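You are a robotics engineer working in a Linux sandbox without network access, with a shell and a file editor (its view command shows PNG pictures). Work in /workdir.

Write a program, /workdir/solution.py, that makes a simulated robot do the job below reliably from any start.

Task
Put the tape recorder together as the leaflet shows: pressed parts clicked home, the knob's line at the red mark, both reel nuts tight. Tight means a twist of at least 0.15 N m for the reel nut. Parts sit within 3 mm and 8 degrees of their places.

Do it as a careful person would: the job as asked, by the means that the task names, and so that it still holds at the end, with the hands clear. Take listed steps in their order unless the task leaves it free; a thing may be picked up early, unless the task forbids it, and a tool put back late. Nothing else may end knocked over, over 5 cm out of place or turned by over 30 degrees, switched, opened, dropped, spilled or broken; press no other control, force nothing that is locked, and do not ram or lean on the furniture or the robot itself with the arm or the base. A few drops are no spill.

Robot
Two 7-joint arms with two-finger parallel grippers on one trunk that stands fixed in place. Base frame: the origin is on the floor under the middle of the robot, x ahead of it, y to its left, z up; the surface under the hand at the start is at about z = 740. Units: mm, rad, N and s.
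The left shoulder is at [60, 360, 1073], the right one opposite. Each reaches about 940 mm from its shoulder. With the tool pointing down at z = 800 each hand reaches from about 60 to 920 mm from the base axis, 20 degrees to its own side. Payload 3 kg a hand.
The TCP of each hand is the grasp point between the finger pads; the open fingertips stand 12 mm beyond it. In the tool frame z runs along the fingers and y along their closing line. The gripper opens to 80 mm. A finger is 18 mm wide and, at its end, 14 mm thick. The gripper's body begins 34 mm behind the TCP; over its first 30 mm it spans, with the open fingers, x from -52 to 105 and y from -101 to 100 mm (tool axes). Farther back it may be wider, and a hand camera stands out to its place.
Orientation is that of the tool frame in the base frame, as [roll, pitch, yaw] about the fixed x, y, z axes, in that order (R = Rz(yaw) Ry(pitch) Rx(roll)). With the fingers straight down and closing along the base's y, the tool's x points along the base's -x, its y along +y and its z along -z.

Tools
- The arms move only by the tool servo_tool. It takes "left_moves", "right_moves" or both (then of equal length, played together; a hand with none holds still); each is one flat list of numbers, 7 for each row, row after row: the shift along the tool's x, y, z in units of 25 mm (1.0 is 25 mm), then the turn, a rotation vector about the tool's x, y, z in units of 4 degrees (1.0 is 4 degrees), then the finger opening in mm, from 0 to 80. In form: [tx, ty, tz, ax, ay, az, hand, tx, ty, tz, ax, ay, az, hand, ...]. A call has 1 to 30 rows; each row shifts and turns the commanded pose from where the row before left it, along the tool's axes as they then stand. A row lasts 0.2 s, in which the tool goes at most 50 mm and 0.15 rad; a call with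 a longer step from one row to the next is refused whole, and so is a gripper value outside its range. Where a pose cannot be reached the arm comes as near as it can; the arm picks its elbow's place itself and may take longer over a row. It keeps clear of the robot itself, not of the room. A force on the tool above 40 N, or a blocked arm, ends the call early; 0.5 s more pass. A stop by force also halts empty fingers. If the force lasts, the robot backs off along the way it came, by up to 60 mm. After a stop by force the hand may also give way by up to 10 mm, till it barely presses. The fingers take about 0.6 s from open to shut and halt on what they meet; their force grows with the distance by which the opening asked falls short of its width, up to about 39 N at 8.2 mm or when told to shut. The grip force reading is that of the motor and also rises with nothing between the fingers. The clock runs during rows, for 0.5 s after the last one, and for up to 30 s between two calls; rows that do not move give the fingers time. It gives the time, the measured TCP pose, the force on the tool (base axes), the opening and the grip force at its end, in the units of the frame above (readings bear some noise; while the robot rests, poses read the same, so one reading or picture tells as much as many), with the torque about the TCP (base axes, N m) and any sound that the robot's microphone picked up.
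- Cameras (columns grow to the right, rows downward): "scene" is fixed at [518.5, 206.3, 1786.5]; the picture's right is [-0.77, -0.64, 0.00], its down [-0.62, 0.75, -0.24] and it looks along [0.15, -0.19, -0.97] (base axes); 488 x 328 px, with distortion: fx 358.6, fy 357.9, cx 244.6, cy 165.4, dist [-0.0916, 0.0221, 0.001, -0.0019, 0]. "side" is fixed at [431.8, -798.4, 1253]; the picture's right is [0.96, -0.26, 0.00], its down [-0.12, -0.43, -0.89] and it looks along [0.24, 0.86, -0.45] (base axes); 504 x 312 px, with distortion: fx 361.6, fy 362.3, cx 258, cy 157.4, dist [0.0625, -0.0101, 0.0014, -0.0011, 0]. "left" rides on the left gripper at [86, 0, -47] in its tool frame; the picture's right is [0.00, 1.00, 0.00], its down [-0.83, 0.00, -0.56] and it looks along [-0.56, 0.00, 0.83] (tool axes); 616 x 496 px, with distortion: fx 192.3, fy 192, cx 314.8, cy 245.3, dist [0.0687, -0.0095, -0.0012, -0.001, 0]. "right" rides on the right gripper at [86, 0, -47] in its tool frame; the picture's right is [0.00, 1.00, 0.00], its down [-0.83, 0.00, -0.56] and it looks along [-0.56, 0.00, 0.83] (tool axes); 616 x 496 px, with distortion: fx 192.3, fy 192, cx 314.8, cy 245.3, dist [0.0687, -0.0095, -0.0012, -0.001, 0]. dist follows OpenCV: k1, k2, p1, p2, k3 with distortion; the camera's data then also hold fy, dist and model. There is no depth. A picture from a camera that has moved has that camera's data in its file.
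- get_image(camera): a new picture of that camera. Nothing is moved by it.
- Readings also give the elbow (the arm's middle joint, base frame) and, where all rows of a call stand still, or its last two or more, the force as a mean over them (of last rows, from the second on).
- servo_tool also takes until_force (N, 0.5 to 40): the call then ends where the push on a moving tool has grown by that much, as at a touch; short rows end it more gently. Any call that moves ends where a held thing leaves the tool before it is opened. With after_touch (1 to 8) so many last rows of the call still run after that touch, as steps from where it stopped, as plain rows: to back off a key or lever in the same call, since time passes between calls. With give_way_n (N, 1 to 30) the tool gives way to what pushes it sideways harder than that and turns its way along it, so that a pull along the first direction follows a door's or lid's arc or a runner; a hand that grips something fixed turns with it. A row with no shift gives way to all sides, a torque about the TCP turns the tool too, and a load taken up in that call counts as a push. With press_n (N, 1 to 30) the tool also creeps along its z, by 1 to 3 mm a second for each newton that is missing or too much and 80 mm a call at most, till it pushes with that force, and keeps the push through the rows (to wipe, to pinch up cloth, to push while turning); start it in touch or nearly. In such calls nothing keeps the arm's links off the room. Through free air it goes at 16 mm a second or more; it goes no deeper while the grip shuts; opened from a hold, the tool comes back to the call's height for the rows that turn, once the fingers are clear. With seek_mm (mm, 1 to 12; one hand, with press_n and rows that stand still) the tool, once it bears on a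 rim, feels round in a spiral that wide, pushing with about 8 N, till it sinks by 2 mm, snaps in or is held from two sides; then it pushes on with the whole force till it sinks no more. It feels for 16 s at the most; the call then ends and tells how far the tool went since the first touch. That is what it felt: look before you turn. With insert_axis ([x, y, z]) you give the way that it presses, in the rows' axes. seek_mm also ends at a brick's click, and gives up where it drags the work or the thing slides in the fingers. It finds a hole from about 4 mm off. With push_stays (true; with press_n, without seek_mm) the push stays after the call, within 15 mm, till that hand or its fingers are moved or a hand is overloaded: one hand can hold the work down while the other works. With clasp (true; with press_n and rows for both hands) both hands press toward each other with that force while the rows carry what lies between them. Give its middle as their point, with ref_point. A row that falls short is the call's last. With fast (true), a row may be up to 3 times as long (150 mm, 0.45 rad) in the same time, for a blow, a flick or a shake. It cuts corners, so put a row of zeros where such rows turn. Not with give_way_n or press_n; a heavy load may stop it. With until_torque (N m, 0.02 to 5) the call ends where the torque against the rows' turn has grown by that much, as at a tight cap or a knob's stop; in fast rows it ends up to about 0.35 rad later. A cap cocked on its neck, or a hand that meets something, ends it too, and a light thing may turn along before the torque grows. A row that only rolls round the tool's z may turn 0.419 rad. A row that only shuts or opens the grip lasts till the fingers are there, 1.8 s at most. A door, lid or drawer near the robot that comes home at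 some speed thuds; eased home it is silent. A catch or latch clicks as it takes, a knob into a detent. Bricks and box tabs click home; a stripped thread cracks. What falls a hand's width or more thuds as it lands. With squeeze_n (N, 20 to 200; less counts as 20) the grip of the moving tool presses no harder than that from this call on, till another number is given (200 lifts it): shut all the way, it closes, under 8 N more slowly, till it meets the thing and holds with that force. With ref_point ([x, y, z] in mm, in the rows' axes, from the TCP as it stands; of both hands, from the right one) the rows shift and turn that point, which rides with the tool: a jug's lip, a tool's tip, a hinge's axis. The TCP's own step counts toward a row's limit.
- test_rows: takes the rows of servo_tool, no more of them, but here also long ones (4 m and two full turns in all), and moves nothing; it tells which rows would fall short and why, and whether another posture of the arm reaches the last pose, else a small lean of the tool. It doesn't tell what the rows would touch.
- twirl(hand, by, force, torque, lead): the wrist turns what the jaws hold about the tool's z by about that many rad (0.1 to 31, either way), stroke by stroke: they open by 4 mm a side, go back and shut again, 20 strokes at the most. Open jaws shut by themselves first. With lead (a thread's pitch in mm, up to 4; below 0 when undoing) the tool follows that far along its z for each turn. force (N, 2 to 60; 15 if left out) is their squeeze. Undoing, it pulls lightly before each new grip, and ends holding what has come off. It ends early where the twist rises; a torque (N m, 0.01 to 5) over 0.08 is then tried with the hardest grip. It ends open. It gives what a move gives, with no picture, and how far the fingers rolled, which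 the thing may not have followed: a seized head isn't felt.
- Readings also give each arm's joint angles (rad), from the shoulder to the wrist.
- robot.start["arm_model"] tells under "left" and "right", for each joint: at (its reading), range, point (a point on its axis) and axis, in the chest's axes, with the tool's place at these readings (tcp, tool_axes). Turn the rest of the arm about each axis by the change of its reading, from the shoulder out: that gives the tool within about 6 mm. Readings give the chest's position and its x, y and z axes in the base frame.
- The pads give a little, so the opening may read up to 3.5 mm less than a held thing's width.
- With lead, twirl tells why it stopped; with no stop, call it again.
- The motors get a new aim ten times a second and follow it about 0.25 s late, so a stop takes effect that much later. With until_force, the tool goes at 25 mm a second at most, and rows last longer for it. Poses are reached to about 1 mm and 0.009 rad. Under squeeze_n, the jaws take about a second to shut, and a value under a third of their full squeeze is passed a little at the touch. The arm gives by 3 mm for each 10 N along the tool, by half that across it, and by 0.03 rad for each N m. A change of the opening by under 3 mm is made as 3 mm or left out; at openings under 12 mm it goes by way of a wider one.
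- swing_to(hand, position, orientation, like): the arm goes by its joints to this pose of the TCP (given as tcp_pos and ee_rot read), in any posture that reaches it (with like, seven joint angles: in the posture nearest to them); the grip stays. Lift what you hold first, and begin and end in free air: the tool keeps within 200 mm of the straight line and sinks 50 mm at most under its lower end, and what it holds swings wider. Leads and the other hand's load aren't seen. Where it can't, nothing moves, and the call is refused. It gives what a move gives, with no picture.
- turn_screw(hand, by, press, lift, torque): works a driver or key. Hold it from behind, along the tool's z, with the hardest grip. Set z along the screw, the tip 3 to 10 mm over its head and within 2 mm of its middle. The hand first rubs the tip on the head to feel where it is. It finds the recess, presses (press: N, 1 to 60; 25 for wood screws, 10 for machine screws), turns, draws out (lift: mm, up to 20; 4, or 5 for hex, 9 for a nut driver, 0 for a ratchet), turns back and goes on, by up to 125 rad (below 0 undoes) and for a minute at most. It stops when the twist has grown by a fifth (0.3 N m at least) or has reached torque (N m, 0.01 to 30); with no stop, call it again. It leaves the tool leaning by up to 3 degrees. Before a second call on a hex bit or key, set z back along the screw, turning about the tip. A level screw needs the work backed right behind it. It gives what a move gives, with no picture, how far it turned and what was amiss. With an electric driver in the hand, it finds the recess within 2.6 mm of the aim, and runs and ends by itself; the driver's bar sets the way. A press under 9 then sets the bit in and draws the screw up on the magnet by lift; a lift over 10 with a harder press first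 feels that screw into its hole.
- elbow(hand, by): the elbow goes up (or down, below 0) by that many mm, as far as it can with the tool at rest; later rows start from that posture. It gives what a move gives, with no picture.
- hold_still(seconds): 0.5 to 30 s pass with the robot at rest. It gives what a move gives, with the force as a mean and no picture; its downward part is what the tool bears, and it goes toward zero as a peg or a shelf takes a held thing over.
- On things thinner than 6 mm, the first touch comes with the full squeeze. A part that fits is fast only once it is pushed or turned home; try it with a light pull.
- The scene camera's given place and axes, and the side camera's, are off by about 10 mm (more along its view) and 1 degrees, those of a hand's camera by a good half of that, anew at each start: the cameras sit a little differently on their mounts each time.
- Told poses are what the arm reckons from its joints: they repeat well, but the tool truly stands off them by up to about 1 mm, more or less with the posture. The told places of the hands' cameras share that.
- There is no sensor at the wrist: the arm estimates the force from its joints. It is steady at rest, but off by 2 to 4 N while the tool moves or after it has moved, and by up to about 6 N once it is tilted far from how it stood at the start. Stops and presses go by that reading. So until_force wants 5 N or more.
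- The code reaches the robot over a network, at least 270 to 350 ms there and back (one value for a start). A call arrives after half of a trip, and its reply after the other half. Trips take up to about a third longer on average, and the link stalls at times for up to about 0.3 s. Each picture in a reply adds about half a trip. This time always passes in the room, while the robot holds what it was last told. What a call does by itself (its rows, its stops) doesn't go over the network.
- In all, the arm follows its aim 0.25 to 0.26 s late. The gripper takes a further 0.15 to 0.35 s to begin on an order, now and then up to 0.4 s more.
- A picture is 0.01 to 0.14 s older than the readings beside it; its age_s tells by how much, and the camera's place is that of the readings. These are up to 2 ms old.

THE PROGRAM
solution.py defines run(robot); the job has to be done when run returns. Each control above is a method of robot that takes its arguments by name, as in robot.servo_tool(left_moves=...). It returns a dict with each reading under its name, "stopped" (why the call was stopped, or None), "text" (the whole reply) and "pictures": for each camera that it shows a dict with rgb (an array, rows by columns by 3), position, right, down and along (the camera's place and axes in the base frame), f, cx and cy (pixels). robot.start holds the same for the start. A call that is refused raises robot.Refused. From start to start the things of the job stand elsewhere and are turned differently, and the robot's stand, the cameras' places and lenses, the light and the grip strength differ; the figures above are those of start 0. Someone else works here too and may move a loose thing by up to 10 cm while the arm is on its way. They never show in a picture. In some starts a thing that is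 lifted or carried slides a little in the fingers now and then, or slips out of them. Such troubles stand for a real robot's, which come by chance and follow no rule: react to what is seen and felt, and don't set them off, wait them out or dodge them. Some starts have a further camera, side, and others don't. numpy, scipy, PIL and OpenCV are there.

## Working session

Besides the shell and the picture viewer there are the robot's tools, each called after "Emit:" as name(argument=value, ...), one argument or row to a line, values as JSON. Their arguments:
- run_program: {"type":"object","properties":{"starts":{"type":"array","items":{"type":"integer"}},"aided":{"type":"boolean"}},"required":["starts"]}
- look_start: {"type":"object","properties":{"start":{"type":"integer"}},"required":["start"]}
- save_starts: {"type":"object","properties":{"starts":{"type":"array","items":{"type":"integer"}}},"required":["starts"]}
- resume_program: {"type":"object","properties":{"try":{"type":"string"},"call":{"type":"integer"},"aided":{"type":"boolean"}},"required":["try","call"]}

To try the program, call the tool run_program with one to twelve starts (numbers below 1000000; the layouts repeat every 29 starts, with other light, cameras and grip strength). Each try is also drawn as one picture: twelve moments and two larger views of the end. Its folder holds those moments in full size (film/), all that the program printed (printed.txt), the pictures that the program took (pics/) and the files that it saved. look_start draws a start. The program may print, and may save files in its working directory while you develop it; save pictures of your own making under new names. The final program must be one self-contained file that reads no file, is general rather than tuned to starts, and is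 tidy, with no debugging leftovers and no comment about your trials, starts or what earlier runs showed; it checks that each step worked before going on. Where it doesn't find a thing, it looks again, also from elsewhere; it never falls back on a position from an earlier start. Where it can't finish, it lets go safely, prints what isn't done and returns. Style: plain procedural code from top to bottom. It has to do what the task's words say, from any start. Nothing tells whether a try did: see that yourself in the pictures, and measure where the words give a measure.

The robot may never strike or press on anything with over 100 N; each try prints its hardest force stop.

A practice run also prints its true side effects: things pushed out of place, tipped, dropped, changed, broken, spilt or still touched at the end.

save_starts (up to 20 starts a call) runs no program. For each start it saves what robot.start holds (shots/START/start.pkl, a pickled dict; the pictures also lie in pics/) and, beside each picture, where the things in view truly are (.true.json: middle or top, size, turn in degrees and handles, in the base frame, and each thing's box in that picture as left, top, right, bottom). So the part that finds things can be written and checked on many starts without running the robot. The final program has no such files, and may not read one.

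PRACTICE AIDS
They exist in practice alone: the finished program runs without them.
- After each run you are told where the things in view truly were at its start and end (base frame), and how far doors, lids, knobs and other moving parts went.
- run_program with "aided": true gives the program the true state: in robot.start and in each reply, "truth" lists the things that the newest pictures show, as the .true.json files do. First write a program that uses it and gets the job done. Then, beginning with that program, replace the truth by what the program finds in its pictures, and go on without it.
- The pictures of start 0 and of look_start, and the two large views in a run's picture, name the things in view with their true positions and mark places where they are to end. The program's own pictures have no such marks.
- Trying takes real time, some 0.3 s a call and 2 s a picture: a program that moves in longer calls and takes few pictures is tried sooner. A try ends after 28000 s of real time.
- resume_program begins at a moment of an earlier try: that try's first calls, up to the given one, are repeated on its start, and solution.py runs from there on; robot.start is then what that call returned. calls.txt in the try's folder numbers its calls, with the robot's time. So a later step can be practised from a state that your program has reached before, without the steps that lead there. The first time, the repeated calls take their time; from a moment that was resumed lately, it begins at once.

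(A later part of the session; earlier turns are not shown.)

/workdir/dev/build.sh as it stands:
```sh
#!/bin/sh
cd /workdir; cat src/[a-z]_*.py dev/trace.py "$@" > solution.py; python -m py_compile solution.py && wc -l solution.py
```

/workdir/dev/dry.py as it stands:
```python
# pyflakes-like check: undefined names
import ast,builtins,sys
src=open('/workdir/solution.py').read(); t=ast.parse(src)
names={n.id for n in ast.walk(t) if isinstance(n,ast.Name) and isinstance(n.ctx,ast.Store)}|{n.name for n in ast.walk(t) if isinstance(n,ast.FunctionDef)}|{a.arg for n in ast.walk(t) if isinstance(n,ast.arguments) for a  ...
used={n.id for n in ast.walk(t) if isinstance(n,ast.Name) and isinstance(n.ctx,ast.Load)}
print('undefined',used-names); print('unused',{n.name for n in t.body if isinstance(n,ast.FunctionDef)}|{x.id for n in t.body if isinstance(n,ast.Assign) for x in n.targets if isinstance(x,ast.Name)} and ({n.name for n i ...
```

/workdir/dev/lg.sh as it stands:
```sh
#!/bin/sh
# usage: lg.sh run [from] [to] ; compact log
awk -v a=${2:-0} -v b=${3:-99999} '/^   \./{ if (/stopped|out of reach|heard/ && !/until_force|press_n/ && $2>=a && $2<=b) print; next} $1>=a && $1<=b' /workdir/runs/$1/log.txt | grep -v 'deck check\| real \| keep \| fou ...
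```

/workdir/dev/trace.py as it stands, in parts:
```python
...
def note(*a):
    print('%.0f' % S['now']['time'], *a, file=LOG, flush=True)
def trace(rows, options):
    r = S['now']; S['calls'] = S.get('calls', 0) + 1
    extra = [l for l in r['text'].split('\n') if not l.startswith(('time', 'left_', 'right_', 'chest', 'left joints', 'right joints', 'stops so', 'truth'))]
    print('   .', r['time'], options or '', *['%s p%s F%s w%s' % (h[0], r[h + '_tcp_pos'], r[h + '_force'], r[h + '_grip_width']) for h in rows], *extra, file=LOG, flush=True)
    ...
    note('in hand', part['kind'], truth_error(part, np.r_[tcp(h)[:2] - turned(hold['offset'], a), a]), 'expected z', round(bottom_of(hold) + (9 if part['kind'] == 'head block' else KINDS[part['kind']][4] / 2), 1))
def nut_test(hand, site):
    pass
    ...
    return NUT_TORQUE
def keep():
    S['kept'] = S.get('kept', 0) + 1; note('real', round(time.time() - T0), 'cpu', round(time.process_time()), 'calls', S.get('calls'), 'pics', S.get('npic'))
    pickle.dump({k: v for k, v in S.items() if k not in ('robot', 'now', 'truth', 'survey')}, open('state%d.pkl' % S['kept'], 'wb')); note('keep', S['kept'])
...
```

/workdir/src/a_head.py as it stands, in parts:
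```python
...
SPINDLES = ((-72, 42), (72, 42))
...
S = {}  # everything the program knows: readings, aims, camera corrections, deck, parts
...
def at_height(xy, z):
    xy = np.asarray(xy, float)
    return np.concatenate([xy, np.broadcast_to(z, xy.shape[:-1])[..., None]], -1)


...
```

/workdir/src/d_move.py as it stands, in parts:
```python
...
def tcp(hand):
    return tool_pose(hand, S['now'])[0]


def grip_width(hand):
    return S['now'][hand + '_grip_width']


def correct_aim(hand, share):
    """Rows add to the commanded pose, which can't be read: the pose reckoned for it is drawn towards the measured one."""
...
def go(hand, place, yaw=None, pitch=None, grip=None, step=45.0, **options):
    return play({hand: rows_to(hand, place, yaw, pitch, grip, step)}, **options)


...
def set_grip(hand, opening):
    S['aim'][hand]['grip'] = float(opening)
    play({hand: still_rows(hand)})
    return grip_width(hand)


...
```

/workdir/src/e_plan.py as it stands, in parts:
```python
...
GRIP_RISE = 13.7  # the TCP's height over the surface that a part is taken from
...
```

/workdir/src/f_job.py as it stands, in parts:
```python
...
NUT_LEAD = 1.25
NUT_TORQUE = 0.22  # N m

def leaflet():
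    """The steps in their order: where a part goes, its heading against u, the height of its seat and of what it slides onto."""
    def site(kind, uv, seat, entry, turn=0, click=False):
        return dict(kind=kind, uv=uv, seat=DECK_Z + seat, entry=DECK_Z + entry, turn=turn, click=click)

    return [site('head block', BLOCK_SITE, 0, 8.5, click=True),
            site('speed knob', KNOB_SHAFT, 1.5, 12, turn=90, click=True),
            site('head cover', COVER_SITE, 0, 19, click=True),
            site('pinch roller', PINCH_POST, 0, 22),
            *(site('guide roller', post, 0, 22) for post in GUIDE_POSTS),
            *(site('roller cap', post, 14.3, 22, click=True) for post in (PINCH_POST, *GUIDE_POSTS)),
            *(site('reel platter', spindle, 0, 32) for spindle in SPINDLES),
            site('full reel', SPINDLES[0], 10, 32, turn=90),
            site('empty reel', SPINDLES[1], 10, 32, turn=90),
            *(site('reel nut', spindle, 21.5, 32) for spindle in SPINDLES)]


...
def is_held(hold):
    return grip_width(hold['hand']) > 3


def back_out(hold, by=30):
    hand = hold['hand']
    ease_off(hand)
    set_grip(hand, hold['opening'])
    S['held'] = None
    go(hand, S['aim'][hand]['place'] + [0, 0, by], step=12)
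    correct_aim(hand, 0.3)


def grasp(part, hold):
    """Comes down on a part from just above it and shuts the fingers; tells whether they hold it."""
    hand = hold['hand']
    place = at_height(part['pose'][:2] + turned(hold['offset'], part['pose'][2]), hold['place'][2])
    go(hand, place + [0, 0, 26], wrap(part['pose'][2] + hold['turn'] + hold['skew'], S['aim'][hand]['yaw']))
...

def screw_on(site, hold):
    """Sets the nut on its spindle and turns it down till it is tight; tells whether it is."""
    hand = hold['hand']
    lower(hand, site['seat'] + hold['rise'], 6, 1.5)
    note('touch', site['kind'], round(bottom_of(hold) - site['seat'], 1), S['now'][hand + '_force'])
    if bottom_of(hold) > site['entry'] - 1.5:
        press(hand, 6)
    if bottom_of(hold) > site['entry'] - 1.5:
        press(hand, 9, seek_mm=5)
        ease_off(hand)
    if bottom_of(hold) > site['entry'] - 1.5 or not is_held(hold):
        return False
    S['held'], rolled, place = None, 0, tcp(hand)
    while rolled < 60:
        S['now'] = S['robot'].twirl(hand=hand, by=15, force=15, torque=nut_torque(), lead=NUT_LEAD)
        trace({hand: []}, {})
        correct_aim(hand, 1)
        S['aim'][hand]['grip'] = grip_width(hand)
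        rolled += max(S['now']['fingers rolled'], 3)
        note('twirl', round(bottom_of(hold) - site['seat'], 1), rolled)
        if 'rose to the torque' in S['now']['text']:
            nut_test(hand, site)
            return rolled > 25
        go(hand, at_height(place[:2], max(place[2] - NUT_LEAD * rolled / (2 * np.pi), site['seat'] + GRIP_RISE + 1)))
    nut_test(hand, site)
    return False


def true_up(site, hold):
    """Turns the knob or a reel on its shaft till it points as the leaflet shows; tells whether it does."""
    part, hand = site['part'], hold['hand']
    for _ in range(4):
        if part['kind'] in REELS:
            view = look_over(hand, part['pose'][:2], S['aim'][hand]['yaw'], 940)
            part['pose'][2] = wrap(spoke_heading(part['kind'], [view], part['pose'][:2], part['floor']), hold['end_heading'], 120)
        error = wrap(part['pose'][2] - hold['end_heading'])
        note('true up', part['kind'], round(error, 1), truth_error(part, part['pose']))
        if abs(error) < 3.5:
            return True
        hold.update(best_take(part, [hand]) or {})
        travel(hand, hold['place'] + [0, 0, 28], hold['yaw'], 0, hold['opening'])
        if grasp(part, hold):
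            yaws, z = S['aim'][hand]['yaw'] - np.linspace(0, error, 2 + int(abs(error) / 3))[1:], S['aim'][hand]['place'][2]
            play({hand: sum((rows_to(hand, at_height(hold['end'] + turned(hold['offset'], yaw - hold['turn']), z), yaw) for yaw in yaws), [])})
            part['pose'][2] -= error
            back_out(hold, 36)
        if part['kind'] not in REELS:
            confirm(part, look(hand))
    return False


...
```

```bash
cd /workdir; python - <<'E'
p='src/f_job.py'; s=open(p).read()
a=s.index("    S['held'], rolled, place = None, 0, tcp(hand)")
b=s.index("def true_up(")
s=s[:a]+'''    S['held'] = None
    if not run_down(hand, site):
        return False
    set_grip(hand, 0)  # a last short turn with the whole grip, which slips before the thread can suffer
    go(hand, S['aim'][hand]['place'], S['aim'][hand]['yaw'] - 10)
    return is_held(hold)


'''+s[b:]
s=s.replace('''def screw_on(site, hold):''','''def run_down(hand, site):
    """Twirls the nut till, with enough turns made, it stops twice running at the torque; tells whether it did."""
    place, rolled, stopped = tcp(hand), 0, False
    for _ in range(10):
        stuck = stopped and rolled < NUT_TRAVEL - 12
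        S['now'] = S['robot'].twirl(hand=hand, by=-2 if stuck else 15, force=15, lead=-NUT_LEAD if stuck else NUT_LEAD,
                                    torque=NUT_TORQUE if rolled < NUT_TRAVEL + 8 else 0.2)
        trace({hand: []}, {})
        correct_aim(hand, 1)
        S['aim'][hand]['grip'] = grip_width(hand)
        turn, tight = abs(S['now']['fingers rolled']), 'rose to the torque' in S['now']['text'] and not stuck
        if stopped and tight and turn < 2:
            return True
        rolled, stopped = rolled + (-turn if stuck else turn), tight
        note('twirl', round(tcp(hand)[2] - GRIP_RISE - site['seat'], 1), rolled, stopped)
        go(hand, at_height(place[:2], max(place[2] - NUT_LEAD * rolled / (2 * np.pi), site['seat'] + GRIP_RISE + 1)))
    return False


def screw_on(site, hold):''')
s=s.replace("NUT_TORQUE = 0.22  # N m","NUT_TORQUE = 0.3  # N m\nNUT_TRAVEL = 38  # rad from the thread's start to the reel")
s=s.replace("""            site('full reel', SPINDLES[0], 10, 32, turn=90),
            site('empty reel', SPINDLES[1], 10, 32, turn=90),""","""            site('full reel', SPINDLES[0], 10, 32, turn=92),  # the nuts will drag the reels back by 2 degrees
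            site('empty reel', SPINDLES[1], 10, 32, turn=92),""")
open(p,'w').write(s)
E
grep -n "nut_test\|nut_torque" src/*.py; grep -n -A14 'NUT shut w' runs/024_start0/log.txt | head -5; grep -B2 -A3 ' twirl ' runs/024_start0/log.txt | sed 's/  */ /g' | cut -c1-200 | head -20
```

```text
583:1041 NUT shut w 24.4 gf 38.6 z 846.7 yaw 128.5
584-1060 NUT shut T [0.47 0.44 0.48 0.32 0.46 0.52 0.39 0.45 0.5  0.48 0.65 0.59 0.67 0.59 0.66 0.49] mean 0.538 yaws [(56.0, 841.0), (53.0, 841.0), (46.0, 841.0), (40.0, 841.0), (38.0, 841.0)]
585:1068 NUT shut w 25.2 gf 38.7 z 846.6 yaw 128.3
586-1087 NUT shut T [0.22 0.24 0.31 0.29 0.12 0.   0.05 0.24 0.21 0.22 0.24 0.36 0.52 0.52 0.51 0.49] mean 0.29 yaws [(38.0, 841.0), (38.0, 841.0), (38.0, 841.0), (38.0, 841.0), (37.0, 841.0)]
587-   . 1093.0  l p[751.2, 79.6, 846.5] F[2.4, -0.9, 0.9] w37.8
848 touch reel nut 7.4 [1.3, -0.9, 0.0]
 . 901.3 l p[751.2, 78.9, 851.4] F[0.8, -1.5, 0.1] w39.2 fingers rolled: 14.992 strokes: 6
901 twirl 4.6 14.992
 . 902.4 l p[751.3, 79.0, 851.3] F[0.2, -1.9, 0.2] w39.2
 . 965.5 l p[751.1, 79.0, 848.5] F[1.5, -1.5, -0.2] w39.2 fingers rolled: 14.992 strokes: 6
966 twirl 1.7 29.984
 . 966.6 l p[751.1, 79.0, 848.5] F[1.5, -1.6, -0.1] w39.2
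 . 1013.9 l p[751.2, 79.3, 846.8] F[0.5, -1.5, -0.2] w39.5 fingers rolled: 7.924 strokes: 5 stopped: the twist at the wrist rose to the torque asked for
1014 twirl 0.0 37.908
1016 NUT open w 39.5 gf 0.0 z 846.8 yaw 128.2
1034 NUT open T [ 0.2 0.14 0.2 0.15 0.01 0.02 0.06 0.15 0.17 0.07 0.05 0.15 0.04 -0.03 0.19 0.01] mean 0.074 yaws [(56.0, 841.0)]
1041 NUT shut w 24.4 gf 38.6 z 846.7 yaw 128.5
--
1120 touch reel nut 7.6 [-1.3, -0.1, 1.6]
 . 1173.7 r p[751.7, -64.9, 852.4] F[-0.6, -0.1, -0.8] w39.2 fingers rolled: 14.992 strokes: 6
1174 twirl 4.8 14.992
 . 1174.9 r p[751.2, -65.3, 851.3] F[-0.9, -0.5, 0.9] w39.2
 . 1237.7 r p[752.3, -65.4, 848.5] F[-0.6, 0.4, -0.4] w39.2 fingers rolled: 14.992 strokes: 6
1238 twirl 0.9 29.984
 . 1238.7 r p[751.4, -64.6, 849.5] F[-1.6, 0.5, 1.4] w39.2
```

```bash
cd /workdir; python - <<'E'
p='dev/trace.py'; s=open(p).read()
a=s.index("def nut_test"); b=s.index("def keep")
open(p,'w').write(s[:a]+s[b:])
E
dev/build.sh dev/x_drop.py && python dev/dry.py
```

```text
1692 solution.py
undefined set()
unused {'snapshot'}
```

Emit:
run_program(
  starts=[38,40,41,42,43,45,47,49,52,54,55,57],
  aided=true,
)

```text
start 38: the program ran to its end; ended at 513 s after 238 calls; force stops 0; side effects: none; picture: runs/025_start38/film.png
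truly, at the start (base frame, mm): tape recorder middle [858.0, -48.0, 792.0], turned -91.0 degrees; reel platter middle [688.0, 47.0, 745.0], turned 22.0 degrees; full reel middle [832.0, -313.0, 746.0], turned -137.0 degrees; guide roller middle [656.0, -55.0, 747.0], turned -81.0 degrees; reel platter middle [614.0, -204.0, 745.0], turned 86.0 degrees; empty reel middle [787.0, 201.0, 746.0], turned -152.0 degrees; guide roller middle [699.0, -37.0, 747.0], turned -149.0 degrees; pinch roller middle [629.0, 243.0, 747.0], turned -141.0 degrees; reel nut middle [664.0, 175.0, 748.0], turned 141.0 degrees; reel nut middle [703.0, -108.0, 748.0], turned 160.0 degrees; roller cap middle [703.0, -359.0, 746.0], turned -105.0 degrees; roller cap middle [659.0, -123.0, 746.0], turned -110.0 degrees; roller cap middle [615.0, -94.0, 746.0], turned -163.0 degrees; head block middle [602.0, -1.0, 749.0], turned 87.0 degrees; head cover middle [625.0, -303.0, 752.0], turned 155.0 degrees; speed knob middle [706.0, -208.0, 748.0], turned 135.0 degrees
truly, at the end (base frame, mm): tape recorder middle [710.0, -49.0, 792.0], turned -90.0 degrees; reel platter middle [605.0, 157.0, 745.0], turned -24.0 degrees; full reel middle [832.0, -313.0, 746.0], turned -137.0 degrees; guide roller middle [594.0, -252.0, 747.0], turned -21.0 degrees; reel platter middle [665.0, -253.0, 745.0], turned 126.0 degrees; empty reel middle [787.0, 201.0, 746.0], turned -152.0 degrees; guide roller middle [605.0, 201.0, 747.0], turned 126.0 degrees; pinch roller middle [629.0, 243.0, 747.0], turned -141.0 degrees; reel nut middle [664.0, 175.0, 748.0], turned 141.0 degrees; reel nut middle [741.0, -252.0, 748.0], turned -129.0 degrees; roller cap middle [703.0, -359.0, 746.0], turned -105.0 degrees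; roller cap middle [713.0, -309.0, 746.0], turned -61.0 degrees; roller cap middle [601.0, -336.0, 746.0], turned 167.0 degrees; head block middle [644.0, 112.0, 751.0], turned 172.0 degrees; head cover middle [625.0, -303.0, 752.0], turned 155.0 degrees; speed knob middle [730.0, -287.0, 748.0], turned 129.0 degrees
Stopped: lost
Not done: head block, speed knob, head cover, pinch roller, guide roller, guide roller, roller cap, roller cap, roller cap, reel platter, reel platter, full reel, empty reel, reel nut, reel nut

start 40: the program ran to its end; ended at 1755 s after 628 calls; force stops 0; side effects: none; picture: runs/025_start40/film.png
truly, at the start (base frame, mm): tape recorder middle [886.0, 106.0, 792.0], turned -88.0 degrees; reel platter middle [665.0, 226.0, 745.0], turned 104.0 degrees; full reel middle [854.0, -146.0, 746.0], turned 151.0 degrees; guide roller middle [589.0, 374.0, 747.0], turned 19.0 degrees; reel platter middle [665.0, 26.0, 745.0], turned -84.0 degrees; empty reel middle [825.0, 353.0, 746.0], turned 161.0 degrees; guide roller middle [682.0, -39.0, 747.0], turned 24.0 degrees; pinch roller middle [585.0, 256.0, 747.0], turned 2.0 degrees; reel nut middle [635.0, 413.0, 748.0], turned 155.0 degrees; reel nut middle [666.0, -93.0, 748.0], turned 177.0 degrees; roller cap middle [612.0, 126.0, 746.0], turned 145.0 degrees; roller cap middle [718.0, -118.0, 746.0], turned -16.0 degrees; roller cap middle [640.0, -201.0, 746.0], turned -32.0 degrees; head block middle [698.0, 152.0, 749.0], turned 125.0 degrees; head cover middle [674.0, 328.0, 752.0], turned -24.0 degrees; speed knob middle [575.0, 53.0, 748.0], turned -90.0 degrees
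truly, at the end (base frame, mm): tape recorder middle [709.0, 105.0, 792.0], turned -90.0 degrees; reel platter middle [750.0, 177.0, 817.0], turned 134.0 degrees; full reel middle [751.0, 178.0, 828.0], turned 30.0 degrees; guide roller middle [658.0, 223.0, 819.0], turned 16.0 degrees; reel platter middle [751.0, 33.0, 817.0], turned 5.0 degrees; empty reel middle [750.0, 33.0, 828.0], turned 149.0 degrees; guide roller middle [659.0, -14.0, 819.0], turned 55.0 degrees; pinch roller middle [635.0, 46.0, 819.0], turned 3.0 degrees; reel nut middle [750.0, 177.0, 841.0], turned 135.0 degrees; reel nut middle [751.0, 33.0, 841.0], turned -143.0 degrees; roller cap middle [658.0, 223.0, 833.0], turned -125.0 degrees; roller cap middle [635.0, 47.0, 833.0], turned -52.0 degrees; roller cap middle [659.0, -13.0, 833.0], turned -32.0 degrees; head block middle [651.0, 117.0, 822.0], turned -90.0 degrees; head cover middle [651.0, 117.0, 824.0], turned -89.0 degrees; speed knob middle [624.0, 183.0, 822.0], turned -88.0 degrees
The tape recorder is put together.

start 41: the program ran to its end; ended at 1859 s after 638 calls; force stops 0; side effects: none; picture: runs/025_start41/film.png
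truly, at the start (base frame, mm): tape recorder middle [876.0, 19.0, 792.0], turned -90.0 degrees; reel platter middle [661.0, 199.0, 745.0], turned 172.0 degrees; full reel middle [797.0, -211.0, 746.0], turned -83.0 degrees; guide roller middle [662.0, 126.0, 747.0], turned 128.0 degrees; reel platter middle [722.0, -93.0, 745.0], turned -90.0 degrees; empty reel middle [861.0, 277.0, 746.0], turned -82.0 degrees; guide roller middle [591.0, 281.0, 747.0], turned -14.0 degrees; pinch roller middle [675.0, 5.0, 747.0], turned -37.0 degrees; reel nut middle [746.0, 324.0, 748.0], turned 169.0 degrees; reel nut middle [618.0, -190.0, 748.0], turned -37.0 degrees; roller cap middle [706.0, 82.0, 746.0], turned 123.0 degrees; roller cap middle [678.0, -195.0, 746.0], turned -151.0 degrees; roller cap middle [600.0, -239.0, 746.0], turned -13.0 degrees; head block middle [602.0, -51.0, 749.0], turned -156.0 degrees; head cover middle [592.0, 88.0, 752.0], turned 163.0 degrees; speed knob middle [585.0, -127.0, 748.0], turned -159.0 degrees
truly, at the end (base frame, mm): tape recorder middle [708.0, 21.0, 792.0], turned -90.0 degrees; reel platter middle [750.0, 92.0, 817.0], turned 112.0 degrees; full reel middle [750.0, 92.0, 828.0], turned -91.0 degrees; guide roller middle [658.0, -97.0, 819.0], turned -141.0 degrees; reel platter middle [750.0, -52.0, 817.0], turned 90.0 degrees; empty reel middle [750.0, -52.0, 828.0], turned -90.0 degrees; guide roller middle [658.0, 139.0, 819.0], turned -14.0 degrees; pinch roller middle [634.0, -38.0, 819.0], turned -96.0 degrees; reel nut middle [750.0, 93.0, 841.0], turned 87.0 degrees; reel nut middle [750.0, -51.0, 841.0], turned -79.0 degrees; roller cap middle [658.0, 138.0, 833.0], turned 3.0 degrees; roller cap middle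 [634.0, -38.0, 833.0], turned -120.0 degrees; roller cap middle [658.0, -98.0, 833.0], turned -13.0 degrees; head block middle [650.0, 32.0, 822.0], turned -90.0 degrees; head cover middle [650.0, 32.0, 824.0], turned -90.0 degrees; speed knob middle [624.0, 98.0, 822.0], turned -89.0 degrees
The tape recorder is put together.

start 42: the program ran to its end; ended at 1923 s after 698 calls; force stops 0; side effects: none; picture: runs/025_start42/film.png
truly, at the start (base frame, mm): tape recorder middle [843.0, 7.0, 792.0], turned -87.0 degrees; reel platter middle [642.0, 152.0, 745.0], turned 35.0 degrees; full reel middle [788.0, -243.0, 746.0], turned 64.0 degrees; guide roller middle [597.0, 321.0, 747.0], turned -45.0 degrees; reel platter middle [612.0, -50.0, 745.0], turned -171.0 degrees; empty reel middle [705.0, 282.0, 746.0], turned -9.0 degrees; guide roller middle [568.0, 209.0, 747.0], turned 10.0 degrees; pinch roller middle [568.0, 168.0, 747.0], turned -60.0 degrees; reel nut middle [595.0, 255.0, 748.0], turned -70.0 degrees; reel nut middle [614.0, -258.0, 748.0], turned -76.0 degrees; roller cap middle [668.0, 74.0, 746.0], turned 160.0 degrees; roller cap middle [694.0, -62.0, 746.0], turned 61.0 degrees; roller cap middle [617.0, -320.0, 746.0], turned -57.0 degrees; head block middle [660.0, 28.0, 749.0], turned 169.0 degrees; head cover middle [593.0, 58.0, 752.0], turned -62.0 degrees; speed knob middle [669.0, -169.0, 748.0], turned 58.0 degrees
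truly, at the end (base frame, mm): tape recorder middle [710.0, 6.0, 792.0], turned -90.0 degrees; reel platter middle [752.0, 77.0, 817.0], turned 94.0 degrees; full reel middle [753.0, 78.0, 828.0], turned 31.0 degrees; guide roller middle [661.0, 124.0, 819.0], turned -49.0 degrees; reel platter middle [751.0, -66.0, 817.0], turned -112.0 degrees; empty reel middle [751.0, -66.0, 828.0], turned 149.0 degrees; guide roller middle [659.0, -112.0, 819.0], turned 9.0 degrees; pinch roller middle [635.0, -51.0, 819.0], turned -30.0 degrees; reel nut middle [753.0, 77.0, 841.0], turned -91.0 degrees; reel nut middle [751.0, -67.0, 841.0], turned -98.0 degrees; roller cap middle [661.0, 124.0, 833.0], turned 160.0 degrees; roller cap middle [636.0, -52.0, 833.0], turned 91.0 degrees; roller cap middle [659.0, -112.0, 833.0], turned -59.0 degrees; head block middle [663.0, -240.0, 749.0], turned -130.0 degrees; head cover middle [652.0, 18.0, 824.0], turned -90.0 degrees; speed knob middle [627.0, 85.0, 822.0], turned -93.0 degrees
Not done: head block

start 43: the program ran to its end; ended at 1418 s after 508 calls; force stops 1, the hardest at 40 N; side effects: none; picture: runs/025_start43/film.png
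truly, at the start (base frame, mm): tape recorder middle [872.0, 50.0, 792.0], turned -94.0 degrees; reel platter middle [626.0, 98.0, 745.0], turned 124.0 degrees; full reel middle [853.0, -217.0, 746.0], turned -85.0 degrees; guide roller middle [645.0, 186.0, 747.0], turned 119.0 degrees; reel platter middle [593.0, -262.0, 745.0], turned -85.0 degrees; empty reel middle [789.0, 302.0, 746.0], turned 25.0 degrees; guide roller middle [712.0, 99.0, 747.0], turned -97.0 degrees; pinch roller middle [736.0, -166.0, 747.0], turned 125.0 degrees; reel nut middle [672.0, 326.0, 748.0], turned -115.0 degrees; reel nut middle [670.0, -224.0, 748.0], turned 70.0 degrees; roller cap middle [718.0, 63.0, 746.0], turned -140.0 degrees; roller cap middle [690.0, -288.0, 746.0], turned 17.0 degrees; roller cap middle [616.0, -39.0, 746.0], turned -69.0 degrees; head block middle [614.0, -178.0, 749.0], turned 75.0 degrees; head cover middle [691.0, -27.0, 752.0], turned -85.0 degrees; speed knob middle [713.0, -109.0, 748.0], turned -111.0 degrees
truly, at the end (base frame, mm): tape recorder middle [710.0, 50.0, 792.0], turned -90.0 degrees; reel platter middle [752.0, 122.0, 817.0], turned 89.0 degrees; full reel middle [752.0, 121.0, 828.0], turned -86.0 degrees; guide roller middle [660.0, 168.0, 819.0], turned 104.0 degrees; reel platter middle [752.0, -22.0, 817.0], turned -85.0 degrees; empty reel middle [753.0, -22.0, 828.0], turned 32.0 degrees; guide roller middle [661.0, -68.0, 819.0], turned -155.0 degrees; pinch roller middle [636.0, -9.0, 819.0], turned 95.0 degrees; reel nut middle [752.0, 122.0, 841.0], turned -141.0 degrees; reel nut middle [753.0, -22.0, 841.0], turned 51.0 degrees; roller cap middle [660.0, 167.0, 833.0], turned 131.0 degrees; roller cap middle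 [661.0, -69.0, 833.0], turned 17.0 degrees; roller cap middle [637.0, -9.0, 833.0], turned 20.0 degrees; head block middle [652.0, 61.0, 822.0], turned -90.0 degrees; head cover middle [652.0, 61.0, 824.0], turned -89.0 degrees; speed knob middle [626.0, 127.0, 822.0], turned -88.0 degrees
The tape recorder is put together.

start 45: the program ran to its end; ended at 1533 s after 517 calls; force stops 0; side effects: none; picture: runs/025_start45/film.png
truly, at the start (base frame, mm): tape recorder middle [855.0, 10.0, 792.0], turned -90.0 degrees; reel platter middle [685.0, 88.0, 745.0], turned 118.0 degrees; full reel middle [857.0, -264.0, 746.0], turned -130.0 degrees; guide roller middle [690.0, 171.0, 747.0], turned 157.0 degrees; reel platter middle [621.0, -305.0, 745.0], turned 92.0 degrees; empty reel middle [826.0, 271.0, 746.0], turned 137.0 degrees; guide roller middle [718.0, 12.0, 747.0], turned 36.0 degrees; pinch roller middle [636.0, 181.0, 747.0], turned 26.0 degrees; reel nut middle [610.0, 260.0, 748.0], turned 16.0 degrees; reel nut middle [698.0, -205.0, 748.0], turned -39.0 degrees; roller cap middle [606.0, -175.0, 746.0], turned 2.0 degrees; roller cap middle [665.0, -3.0, 746.0], turned 166.0 degrees; roller cap middle [579.0, 37.0, 746.0], turned -29.0 degrees; head block middle [672.0, -55.0, 749.0], turned 14.0 degrees; head cover middle [594.0, -125.0, 752.0], turned 1.0 degrees; speed knob middle [613.0, -54.0, 748.0], turned -99.0 degrees
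truly, at the end (base frame, mm): tape recorder middle [707.0, 9.0, 792.0], turned -90.0 degrees; reel platter middle [749.0, 81.0, 817.0], turned 28.0 degrees; full reel middle [750.0, 80.0, 828.0], turned -90.0 degrees; guide roller middle [657.0, 127.0, 819.0], turned 156.0 degrees; reel platter middle [749.0, -62.0, 817.0], turned 91.0 degrees; empty reel middle [748.0, -62.0, 828.0], turned 148.0 degrees; guide roller middle [657.0, -108.0, 819.0], turned 155.0 degrees; pinch roller middle [633.0, -48.0, 819.0], turned -35.0 degrees; reel nut middle [749.0, 81.0, 841.0], turned -9.0 degrees; reel nut middle [749.0, -63.0, 841.0], turned -62.0 degrees; roller cap middle [657.0, -108.0, 833.0], turned -59.0 degrees; roller cap middle [633.0, -48.0, 833.0], turned 136.0 degrees; roller cap middle [657.0, 128.0, 833.0], turned 2.0 degrees; head block middle [649.0, 22.0, 822.0], turned -90.0 degrees; head cover middle [649.0, 22.0, 824.0], turned 90.0 degrees; speed knob middle [623.0, 88.0, 822.0], turned -93.0 degrees
The tape recorder is put together.

start 47: the program ran to its end; ended at 1440 s after 515 calls; force stops 0; side effects: none; picture: runs/025_start47/film.png
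truly, at the start (base frame, mm): tape recorder middle [873.0, -31.0, 792.0], turned -89.0 degrees; reel platter middle [602.0, -5.0, 745.0], turned 23.0 degrees; full reel middle [815.0, -267.0, 746.0], turned -88.0 degrees; guide roller middle [675.0, 239.0, 747.0], turned 123.0 degrees; reel platter middle [657.0, -247.0, 745.0], turned -126.0 degrees; empty reel middle [793.0, 206.0, 746.0], turned -91.0 degrees; guide roller middle [676.0, 68.0, 747.0], turned -113.0 degrees; pinch roller middle [678.0, 143.0, 747.0], turned -88.0 degrees; reel nut middle [618.0, 220.0, 748.0], turned -30.0 degrees; reel nut middle [803.0, -376.0, 748.0], turned 76.0 degrees; roller cap middle [683.0, -63.0, 746.0], turned 21.0 degrees; roller cap middle [695.0, -185.0, 746.0], turned 163.0 degrees; roller cap middle [652.0, -156.0, 746.0], turned -125.0 degrees; head block middle [684.0, 15.0, 749.0], turned -163.0 degrees; head cover middle [609.0, -349.0, 752.0], turned -13.0 degrees; speed knob middle [708.0, -104.0, 748.0], turned -74.0 degrees
truly, at the end (base frame, mm): tape recorder middle [710.0, -31.0, 792.0], turned -90.0 degrees; reel platter middle [753.0, 40.0, 817.0], turned -36.0 degrees; full reel middle [752.0, 39.0, 828.0], turned -90.0 degrees; guide roller middle [660.0, 87.0, 819.0], turned 94.0 degrees; reel platter middle [753.0, -103.0, 817.0], turned -121.0 degrees; empty reel middle [753.0, -104.0, 828.0], turned -28.0 degrees; guide roller middle [661.0, -149.0, 819.0], turned 158.0 degrees; pinch roller middle [636.0, -90.0, 819.0], turned -89.0 degrees; reel nut middle [752.0, 41.0, 841.0], turned -51.0 degrees; reel nut middle [752.0, -103.0, 841.0], turned 53.0 degrees; roller cap middle [660.0, 87.0, 833.0], turned 81.0 degrees; roller cap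 middle [660.0, -149.0, 833.0], turned -167.0 degrees; roller cap middle [636.0, -89.0, 833.0], turned -155.0 degrees; head block middle [652.0, -19.0, 822.0], turned -90.0 degrees; head cover middle [652.0, -19.0, 824.0], turned -90.0 degrees; speed knob middle [626.0, 47.0, 822.0], turned -92.0 degrees
The tape recorder is put together.

start 49: the program ran to its end; ended at 1630 s after 573 calls; force stops 0; side effects: none; picture: runs/025_start49/film.png
truly, at the start (base frame, mm): tape recorder middle [899.0, 78.0, 792.0], turned -84.0 degrees; reel platter middle [674.0, 389.0, 745.0], turned -115.0 degrees; full reel middle [869.0, -188.0, 746.0], turned -118.0 degrees; guide roller middle [676.0, 297.0, 747.0], turned -51.0 degrees; reel platter middle [632.0, -10.0, 745.0], turned 119.0 degrees; empty reel middle [803.0, 319.0, 746.0], turned 85.0 degrees; guide roller middle [660.0, -156.0, 747.0], turned -162.0 degrees; pinch roller middle [590.0, 85.0, 747.0], turned -157.0 degrees; reel nut middle [699.0, 235.0, 748.0], turned -158.0 degrees; reel nut middle [710.0, -90.0, 748.0], turned -60.0 degrees; roller cap middle [642.0, 167.0, 746.0], turned -70.0 degrees; roller cap middle [722.0, 164.0, 746.0], turned -31.0 degrees; roller cap middle [588.0, -71.0, 746.0], turned -106.0 degrees; head block middle [605.0, 238.0, 749.0], turned 173.0 degrees; head cover middle [718.0, 47.0, 752.0], turned 71.0 degrees; speed knob middle [684.0, -212.0, 748.0], turned 139.0 degrees
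truly, at the end (base frame, mm): tape recorder middle [710.0, 78.0, 792.0], turned -89.0 degrees; reel platter middle [751.0, 151.0, 817.0], turned 156.0 degrees; full reel middle [751.0, 150.0, 828.0], turned -85.0 degrees; guide roller middle [658.0, 195.0, 819.0], turned -50.0 degrees; reel platter middle [753.0, 7.0, 817.0], turned 155.0 degrees; empty reel middle [753.0, 7.0, 828.0], turned 151.0 degrees; guide roller middle [662.0, -41.0, 819.0], turned 165.0 degrees; pinch roller middle [638.0, 19.0, 819.0], turned -155.0 degrees; reel nut middle [751.0, 150.0, 841.0], turned 178.0 degrees; reel nut middle [754.0, 6.0, 841.0], turned -171.0 degrees; roller cap middle [659.0, 195.0, 833.0], turned 51.0 degrees; roller cap middle [637.0, 19.0, 833.0], turned -59.0 degrees; roller cap middle [662.0, -41.0, 833.0], turned -135.0 degrees; head block middle [652.0, 89.0, 822.0], turned -89.0 degrees; head cover middle [652.0, 89.0, 824.0], turned 91.0 degrees; speed knob middle [625.0, 154.0, 822.0], turned -88.0 degrees
The tape recorder is put together.

start 52: the program ran to its end; ended at 1636 s after 551 calls; force stops 0; side effects: none; picture: runs/025_start52/film.png
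truly, at the start (base frame, mm): tape recorder middle [901.0, 95.0, 792.0], turned -87.0 degrees; reel platter middle [700.0, 250.0, 745.0], turned -163.0 degrees; full reel middle [864.0, -182.0, 746.0], turned -165.0 degrees; guide roller middle [594.0, 319.0, 747.0], turned 33.0 degrees; reel platter middle [705.0, -70.0, 745.0], turned -177.0 degrees; empty reel middle [835.0, 352.0, 746.0], turned -151.0 degrees; guide roller middle [713.0, 126.0, 747.0], turned 0.0 degrees; pinch roller middle [734.0, 176.0, 747.0], turned 172.0 degrees; reel nut middle [707.0, 375.0, 748.0], turned -134.0 degrees; reel nut middle [732.0, -157.0, 748.0], turned 6.0 degrees; roller cap middle [582.0, 192.0, 746.0], turned 123.0 degrees; roller cap middle [665.0, -165.0, 746.0], turned 12.0 degrees; roller cap middle [641.0, -210.0, 746.0], turned 79.0 degrees; head block middle [662.0, 100.0, 749.0], turned 98.0 degrees; head cover middle [612.0, 117.0, 752.0], turned 87.0 degrees; speed knob middle [595.0, 30.0, 748.0], turned 125.0 degrees
truly, at the end (base frame, mm): tape recorder middle [712.0, 93.0, 792.0], turned -90.0 degrees; reel platter middle [754.0, 165.0, 817.0], turned 112.0 degrees; full reel middle [753.0, 165.0, 828.0], turned 154.0 degrees; guide roller middle [662.0, 211.0, 819.0], turned 33.0 degrees; reel platter middle [754.0, 21.0, 817.0], turned 77.0 degrees; empty reel middle [754.0, 20.0, 828.0], turned -88.0 degrees; guide roller middle [662.0, -25.0, 819.0], turned -90.0 degrees; pinch roller middle [638.0, 35.0, 819.0], turned 82.0 degrees; reel nut middle [754.0, 165.0, 841.0], turned -154.0 degrees; reel nut middle [754.0, 21.0, 841.0], turned -11.0 degrees; roller cap middle [662.0, 211.0, 833.0], turned 153.0 degrees; roller cap middle [638.0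, 35.0, 833.0], turned -17.0 degrees; roller cap middle [662.0, -25.0, 833.0], turned 80.0 degrees; head block middle [654.0, 105.0, 822.0], turned -91.0 degrees; head cover middle [654.0, 105.0, 824.0], turned 90.0 degrees; speed knob middle [628.0, 171.0, 822.0], turned -90.0 degrees
The tape recorder is put together.

start 54: the program ran to its end; ended at 490 s after 250 calls; force stops 0; side effects: none; picture: runs/025_start54/film.png
truly, at the start (base frame, mm): tape recorder middle [880.0, 72.0, 792.0], turned -92.0 degrees; reel platter middle [674.0, 178.0, 745.0], turned 75.0 degrees; full reel middle [862.0, -204.0, 746.0], turned -43.0 degrees; guide roller middle [722.0, 117.0, 747.0], turned -1.0 degrees; reel platter middle [608.0, 57.0, 745.0], turned 7.0 degrees; empty reel middle [775.0, 301.0, 746.0], turned -88.0 degrees; guide roller middle [827.0, 406.0, 747.0], turned -141.0 degrees; pinch roller middle [568.0, 135.0, 747.0], turned -135.0 degrees; reel nut middle [675.0, 307.0, 748.0], turned 178.0 degrees; reel nut middle [693.0, -239.0, 748.0], turned -16.0 degrees; roller cap middle [573.0, -53.0, 746.0], turned -117.0 degrees; roller cap middle [689.0, 119.0, 746.0], turned -103.0 degrees; roller cap middle [732.0, 77.0, 746.0], turned -55.0 degrees; head block middle [653.0, -34.0, 749.0], turned -143.0 degrees; head cover middle [687.0, -143.0, 752.0], turned 15.0 degrees; speed knob middle [602.0, -173.0, 748.0], turned -88.0 degrees
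truly, at the end (base frame, mm): tape recorder middle [880.0, 72.0, 792.0], turned -92.0 degrees; reel platter middle [640.0, 338.0, 745.0], turned 34.0 degrees; full reel middle [862.0, -204.0, 746.0], turned -43.0 degrees; guide roller middle [714.0, 344.0, 747.0], turned -41.0 degrees; reel platter middle [610.0, 276.0, 745.0], turned -3.0 degrees; empty reel middle [775.0, 301.0, 746.0], turned -88.0 degrees; guide roller middle [827.0, 406.0, 747.0], turned -141.0 degrees; pinch roller middle [603.0, 364.0, 747.0], turned -105.0 degrees; reel nut middle [675.0, 307.0, 748.0], turned 178.0 degrees; reel nut middle [693.0, -239.0, 748.0], turned -16.0 degrees; roller cap middle [604.0, -131.0, 746.0], turned -105.0 degrees; roller cap middle [700.0, 375.0, 746.0], turned -3.0 degrees; roller cap middle [791.0, -134.0, 746.0], turned 55.0 degrees; head block middle [731.0, -184.0, 749.0], turned -91.0 degrees; head cover middle [687.0, -143.0, 752.0], turned 15.0 degrees; speed knob middle [602.0, -173.0, 748.0], turned -88.0 degrees
Stopped: the deck could not be drawn near enough
Not done: head block, speed knob, head cover, pinch roller, guide roller, guide roller, roller cap, roller cap, roller cap, reel platter, reel platter, full reel, empty reel, reel nut, reel nut

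start 55: the program ran to its end; ended at 1556 s after 493 calls; force stops 0; side effects: none; picture: runs/025_start55/film.png
truly, at the start (base frame, mm): tape recorder middle [872.0, -93.0, 792.0], turned -95.0 degrees; reel platter middle [589.0, -13.0, 745.0], turned -32.0 degrees; full reel middle [795.0, -375.0, 746.0], turned -105.0 degrees; guide roller middle [658.0, -15.0, 747.0], turned -147.0 degrees; reel platter middle [692.0, -188.0, 745.0], turned -107.0 degrees; empty reel middle [803.0, 177.0, 746.0], turned -88.0 degrees; guide roller middle [564.0, 133.0, 747.0], turned -35.0 degrees; pinch roller middle [669.0, 75.0, 747.0], turned -33.0 degrees; reel nut middle [636.0, 137.0, 748.0], turned -106.0 degrees; reel nut middle [667.0, -419.0, 748.0], turned 148.0 degrees; roller cap middle [608.0, -436.0, 746.0], turned -120.0 degrees; roller cap middle [628.0, -231.0, 746.0], turned -122.0 degrees; roller cap middle [617.0, -379.0, 746.0], turned 45.0 degrees; head block middle [714.0, -51.0, 749.0], turned -78.0 degrees; head cover middle [642.0, -284.0, 752.0], turned 159.0 degrees; speed knob middle [575.0, -165.0, 748.0], turned -107.0 degrees
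truly, at the end (base frame, mm): tape recorder middle [708.0, -93.0, 792.0], turned -90.0 degrees; reel platter middle [750.0, -21.0, 817.0], turned -63.0 degrees; full reel middle [750.0, -22.0, 828.0], turned -91.0 degrees; guide roller middle [657.0, -211.0, 819.0], turned -146.0 degrees; reel platter middle [750.0, -165.0, 817.0], turned -16.0 degrees; empty reel middle [750.0, -165.0, 828.0], turned 26.0 degrees; guide roller middle [659.0, 25.0, 819.0], turned -66.0 degrees; pinch roller middle [633.0, -151.0, 819.0], turned 57.0 degrees; reel nut middle [750.0, -21.0, 841.0], turned -127.0 degrees; reel nut middle [750.0, -165.0, 841.0], turned 124.0 degrees; roller cap middle [657.0, -211.0, 833.0], turned -120.0 degrees; roller cap middle [658.0, 25.0, 833.0], turned -125.0 degrees; roller cap middle [634.0, -151.0, 833.0], turned 44.0 degrees; head block middle [650.0, -81.0, 822.0], turned -90.0 degrees; head cover middle [650.0, -81.0, 824.0], turned 90.0 degrees; speed knob middle [624.0, -15.0, 822.0], turned -89.0 degrees
The tape recorder is put together.

start 57: the program ran to its end; ended at 1518 s after 526 calls; force stops 0; side effects: none; picture: runs/025_start57/film.png
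truly, at the start (base frame, mm): tape recorder middle [883.0, 67.0, 792.0], turned -93.0 degrees; reel platter middle [696.0, 389.0, 745.0], turned -5.0 degrees; full reel middle [838.0, -226.0, 746.0], turned -4.0 degrees; guide roller middle [601.0, 197.0, 747.0], turned -98.0 degrees; reel platter middle [698.0, 129.0, 745.0], turned 114.0 degrees; empty reel middle [831.0, 320.0, 746.0], turned -16.0 degrees; guide roller middle [628.0, 307.0, 747.0], turned 31.0 degrees; pinch roller middle [695.0, -34.0, 747.0], turned -5.0 degrees; reel nut middle [706.0, 311.0, 748.0], turned 9.0 degrees; reel nut middle [637.0, -129.0, 748.0], turned -173.0 degrees; roller cap middle [595.0, -205.0, 746.0], turned 77.0 degrees; roller cap middle [634.0, 24.0, 746.0], turned -46.0 degrees; roller cap middle [725.0, 7.0, 746.0], turned -21.0 degrees; head block middle [695.0, 225.0, 749.0], turned -26.0 degrees; head cover middle [635.0, -199.0, 752.0], turned -93.0 degrees; speed knob middle [611.0, -27.0, 748.0], turned -72.0 degrees
truly, at the end (base frame, mm): tape recorder middle [708.0, 67.0, 792.0], turned -90.0 degrees; reel platter middle [751.0, 139.0, 817.0], turned -95.0 degrees; full reel middle [751.0, 140.0, 828.0], turned 30.0 degrees; guide roller middle [659.0, -51.0, 819.0], turned -69.0 degrees; reel platter middle [751.0, -5.0, 817.0], turned 54.0 degrees; empty reel middle [751.0, -4.0, 828.0], turned 35.0 degrees; guide roller middle [658.0, 185.0, 819.0], turned 31.0 degrees; pinch roller middle [635.0, 9.0, 819.0], turned -5.0 degrees; reel nut middle [750.0, 139.0, 841.0], turned -8.0 degrees; reel nut middle [751.0, -5.0, 841.0], turned 166.0 degrees; roller cap middle [659.0, -51.0, 833.0], turned 77.0 degrees; roller cap middle [658.0, 185.0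, 833.0], turned -15.0 degrees; roller cap middle [635.0, 9.0, 833.0], turned 9.0 degrees; head block middle [650.0, 79.0, 822.0], turned -89.0 degrees; head cover middle [650.0, 79.0, 824.0], turned -90.0 degrees; speed knob middle [624.0, 145.0, 822.0], turned -89.0 degrees
The tape recorder is put together.
```

```bash
cd /workdir; W=190 dev/lg.sh 025_start38 330 | head -60
```

```text
349 pulled [709.1 -47.8 -90. ] [709.6 -48.11 -89.85]
369 deck left [710.3 -48.23 -89.85] 0.18 [ 2.29 -1.61 -7.48 -0.38 0.23 -0.19]
395 deck right [709.98 -48.49 -89.79] 0.15 [-0.85 -0.56 3.33 1.33 -0.9 -0.86]
395 mount head block left [ 680. 223. -240.] yaw -150 0 11
405 confirm head block 1.0 [ 0.4 -1. ] -0.0 E [0.3 1.1] -0.1 tilt 0 z 749.0
412 took head block miss [-0.4 -0.1 0.5] w 47.6
 . 416.4 l p[667.3, 76.6, 862.9] F[-0.6, -2.6, 0.8] w27.2 stopped in row 19 (left hand): the held thing left the tool; the commanded pose is now the measured one
421 LOST head block [656.8 -36.8 849.4] 0.0 None
434 places head block []
455 places head block [(0.32, ([628., 126., 82.]), 740.0), (0.32, ([680., 540., 75.]), 740.0)]
489 stances head block [(0.24, 0), (0.41, 180), (0.15, 90)]
489 examined head block 0.41 [632.23 128.14 78.54] 740.0 180 E [-11.1 20.6] -93.5 tilt 90 z 751.0
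507 stances head block [(0.21, 0), (-0.14, 180), (0.06, 90)]
507 examined head block 0.21 [681.7 532.66 267.06] 740.0 0 E [ 38.3 425.1] 95.1 tilt 90 z 751.0
507 ORACLE BAD head block truth [644.0, 112.0, 751.0] 172.0 90 740.0 mine False [656.8 -36.8 0. ] 0 740.0
507 SITE FAILED head block lost
507 STOPPED lost
```

```bash
cd /workdir; W=190 dev/lg.sh 025_start54 290 | head -40; grep 'deck check' runs/025_start54/log.txt
```

```text
296 confirm roller cap 0.71 [-4.8 0.9] 0 E [-4.1 0.8] 0.0 tilt 0 z 746.0
303 took roller cap miss [-0.4 -0.2 0.7] w 12.8
311 put roller cap 0.1
317 confirm roller cap 0.28 [-0.4 0.8] 0 E [-0.4 -2.6] 0.0 tilt 0 z 746.0
327 places roller cap [(1.0, ([700., 375., 0.]), 740.0), (0.38, ([620., 591., 0.]), 740.0), (0.35, ([788., 169., 0.]), 812.0), (0.33, ([904., 167., 0.]), 812.0)]
340 stances roller cap [(0.63, 0), (0.43, 180), (0.53, 90), (0.53, 90), (0.64, 90), (0.64, 90), (0.58, 90), (0.51, 90)]
340 examined roller cap 0.64 [699.81 374.94 96.3 ] 740.0 90 E [-0.2 -0.1] 0.0 tilt 0 z 746.0
346 ORACLE BAD roller cap truth [700.0, 375.0, 746.0] -3.0 0 740.0 mine True [699.81 374.94 96.3 ] -90 740.0
359 pulled [879.6 71.6 -92. ] [879.84 73.68 -91.88]
374 pulled [879.8 73.7 -91.9] [879.91 73.48 -91.81]
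388 pulled [879.9 73.5 -91.8] [879.8 73.66 -91.87]
402 pulled [879.8 73.7 -91.9] [879.78 73.23 -91.87]
417 pulled [879.8 73.2 -91.9] [879.78 73.38 -91.85]
443 pulled [879.8 73.4 -91.9] [877.6 71.38 -91.8 ]
456 pulled [877.6 71.4 -91.8] [879.88 73.45 -91.84]
483 pulled [879.9 73.5 -91.8] [877.75 71.52 -91.67]
483 STOPPED the deck could not be drawn near enough
355 deck check [(60, 60), (81, 30)]
359 deck check [(71, 21), (102, 36)]
359 deck check [(60, 26), (103, 20)]
368 deck check [(57, 8), (79, 28)]
368 deck check [(47, 45), (71, 14)]
374 deck check [(69, 19), (101, 36)]
374 deck check [(51, 27), (97, 8)]
383 deck check [(59, 10), (79, 28)]
383 deck check [(49, 45), (71, 17)]
388 deck check [(71, 21), (95, 35)]
388 deck check [(48, 28), (87, 10)]
397 deck check [(58, 9), (80, 28)]
397 deck check [(48, 47), (70, 13)]
402 deck check [(70, 20), (96, 36)]
402 deck check [(45, 22), (85, 4)]
411 deck check [(58, 9), (81, 29)]
411 deck check [(45, 41), (66, 12)]
417 deck check [(70, 20), (98, 36)]
417 deck check [(47, 27), (95, 11)]
426 deck check [(59, 11), (80, 27)]
426 deck check [(44, 44), (74, 17)]
431 deck check [(71, 20), (102, 36)]
431 deck check [(54, 49), (94, 14)]
451 deck check [(59, 59), (83, 81)]
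456 deck check [(71, 20), (98, 35)]
456 deck check [(47, 28), (87, 9)]
465 deck check [(59, 10), (83, 30)]
465 deck check [(50, 47), (74, 15)]
470 deck check [(71, 21), (97, 36)]
470 deck check [(47, 47), (94, 29)]
```

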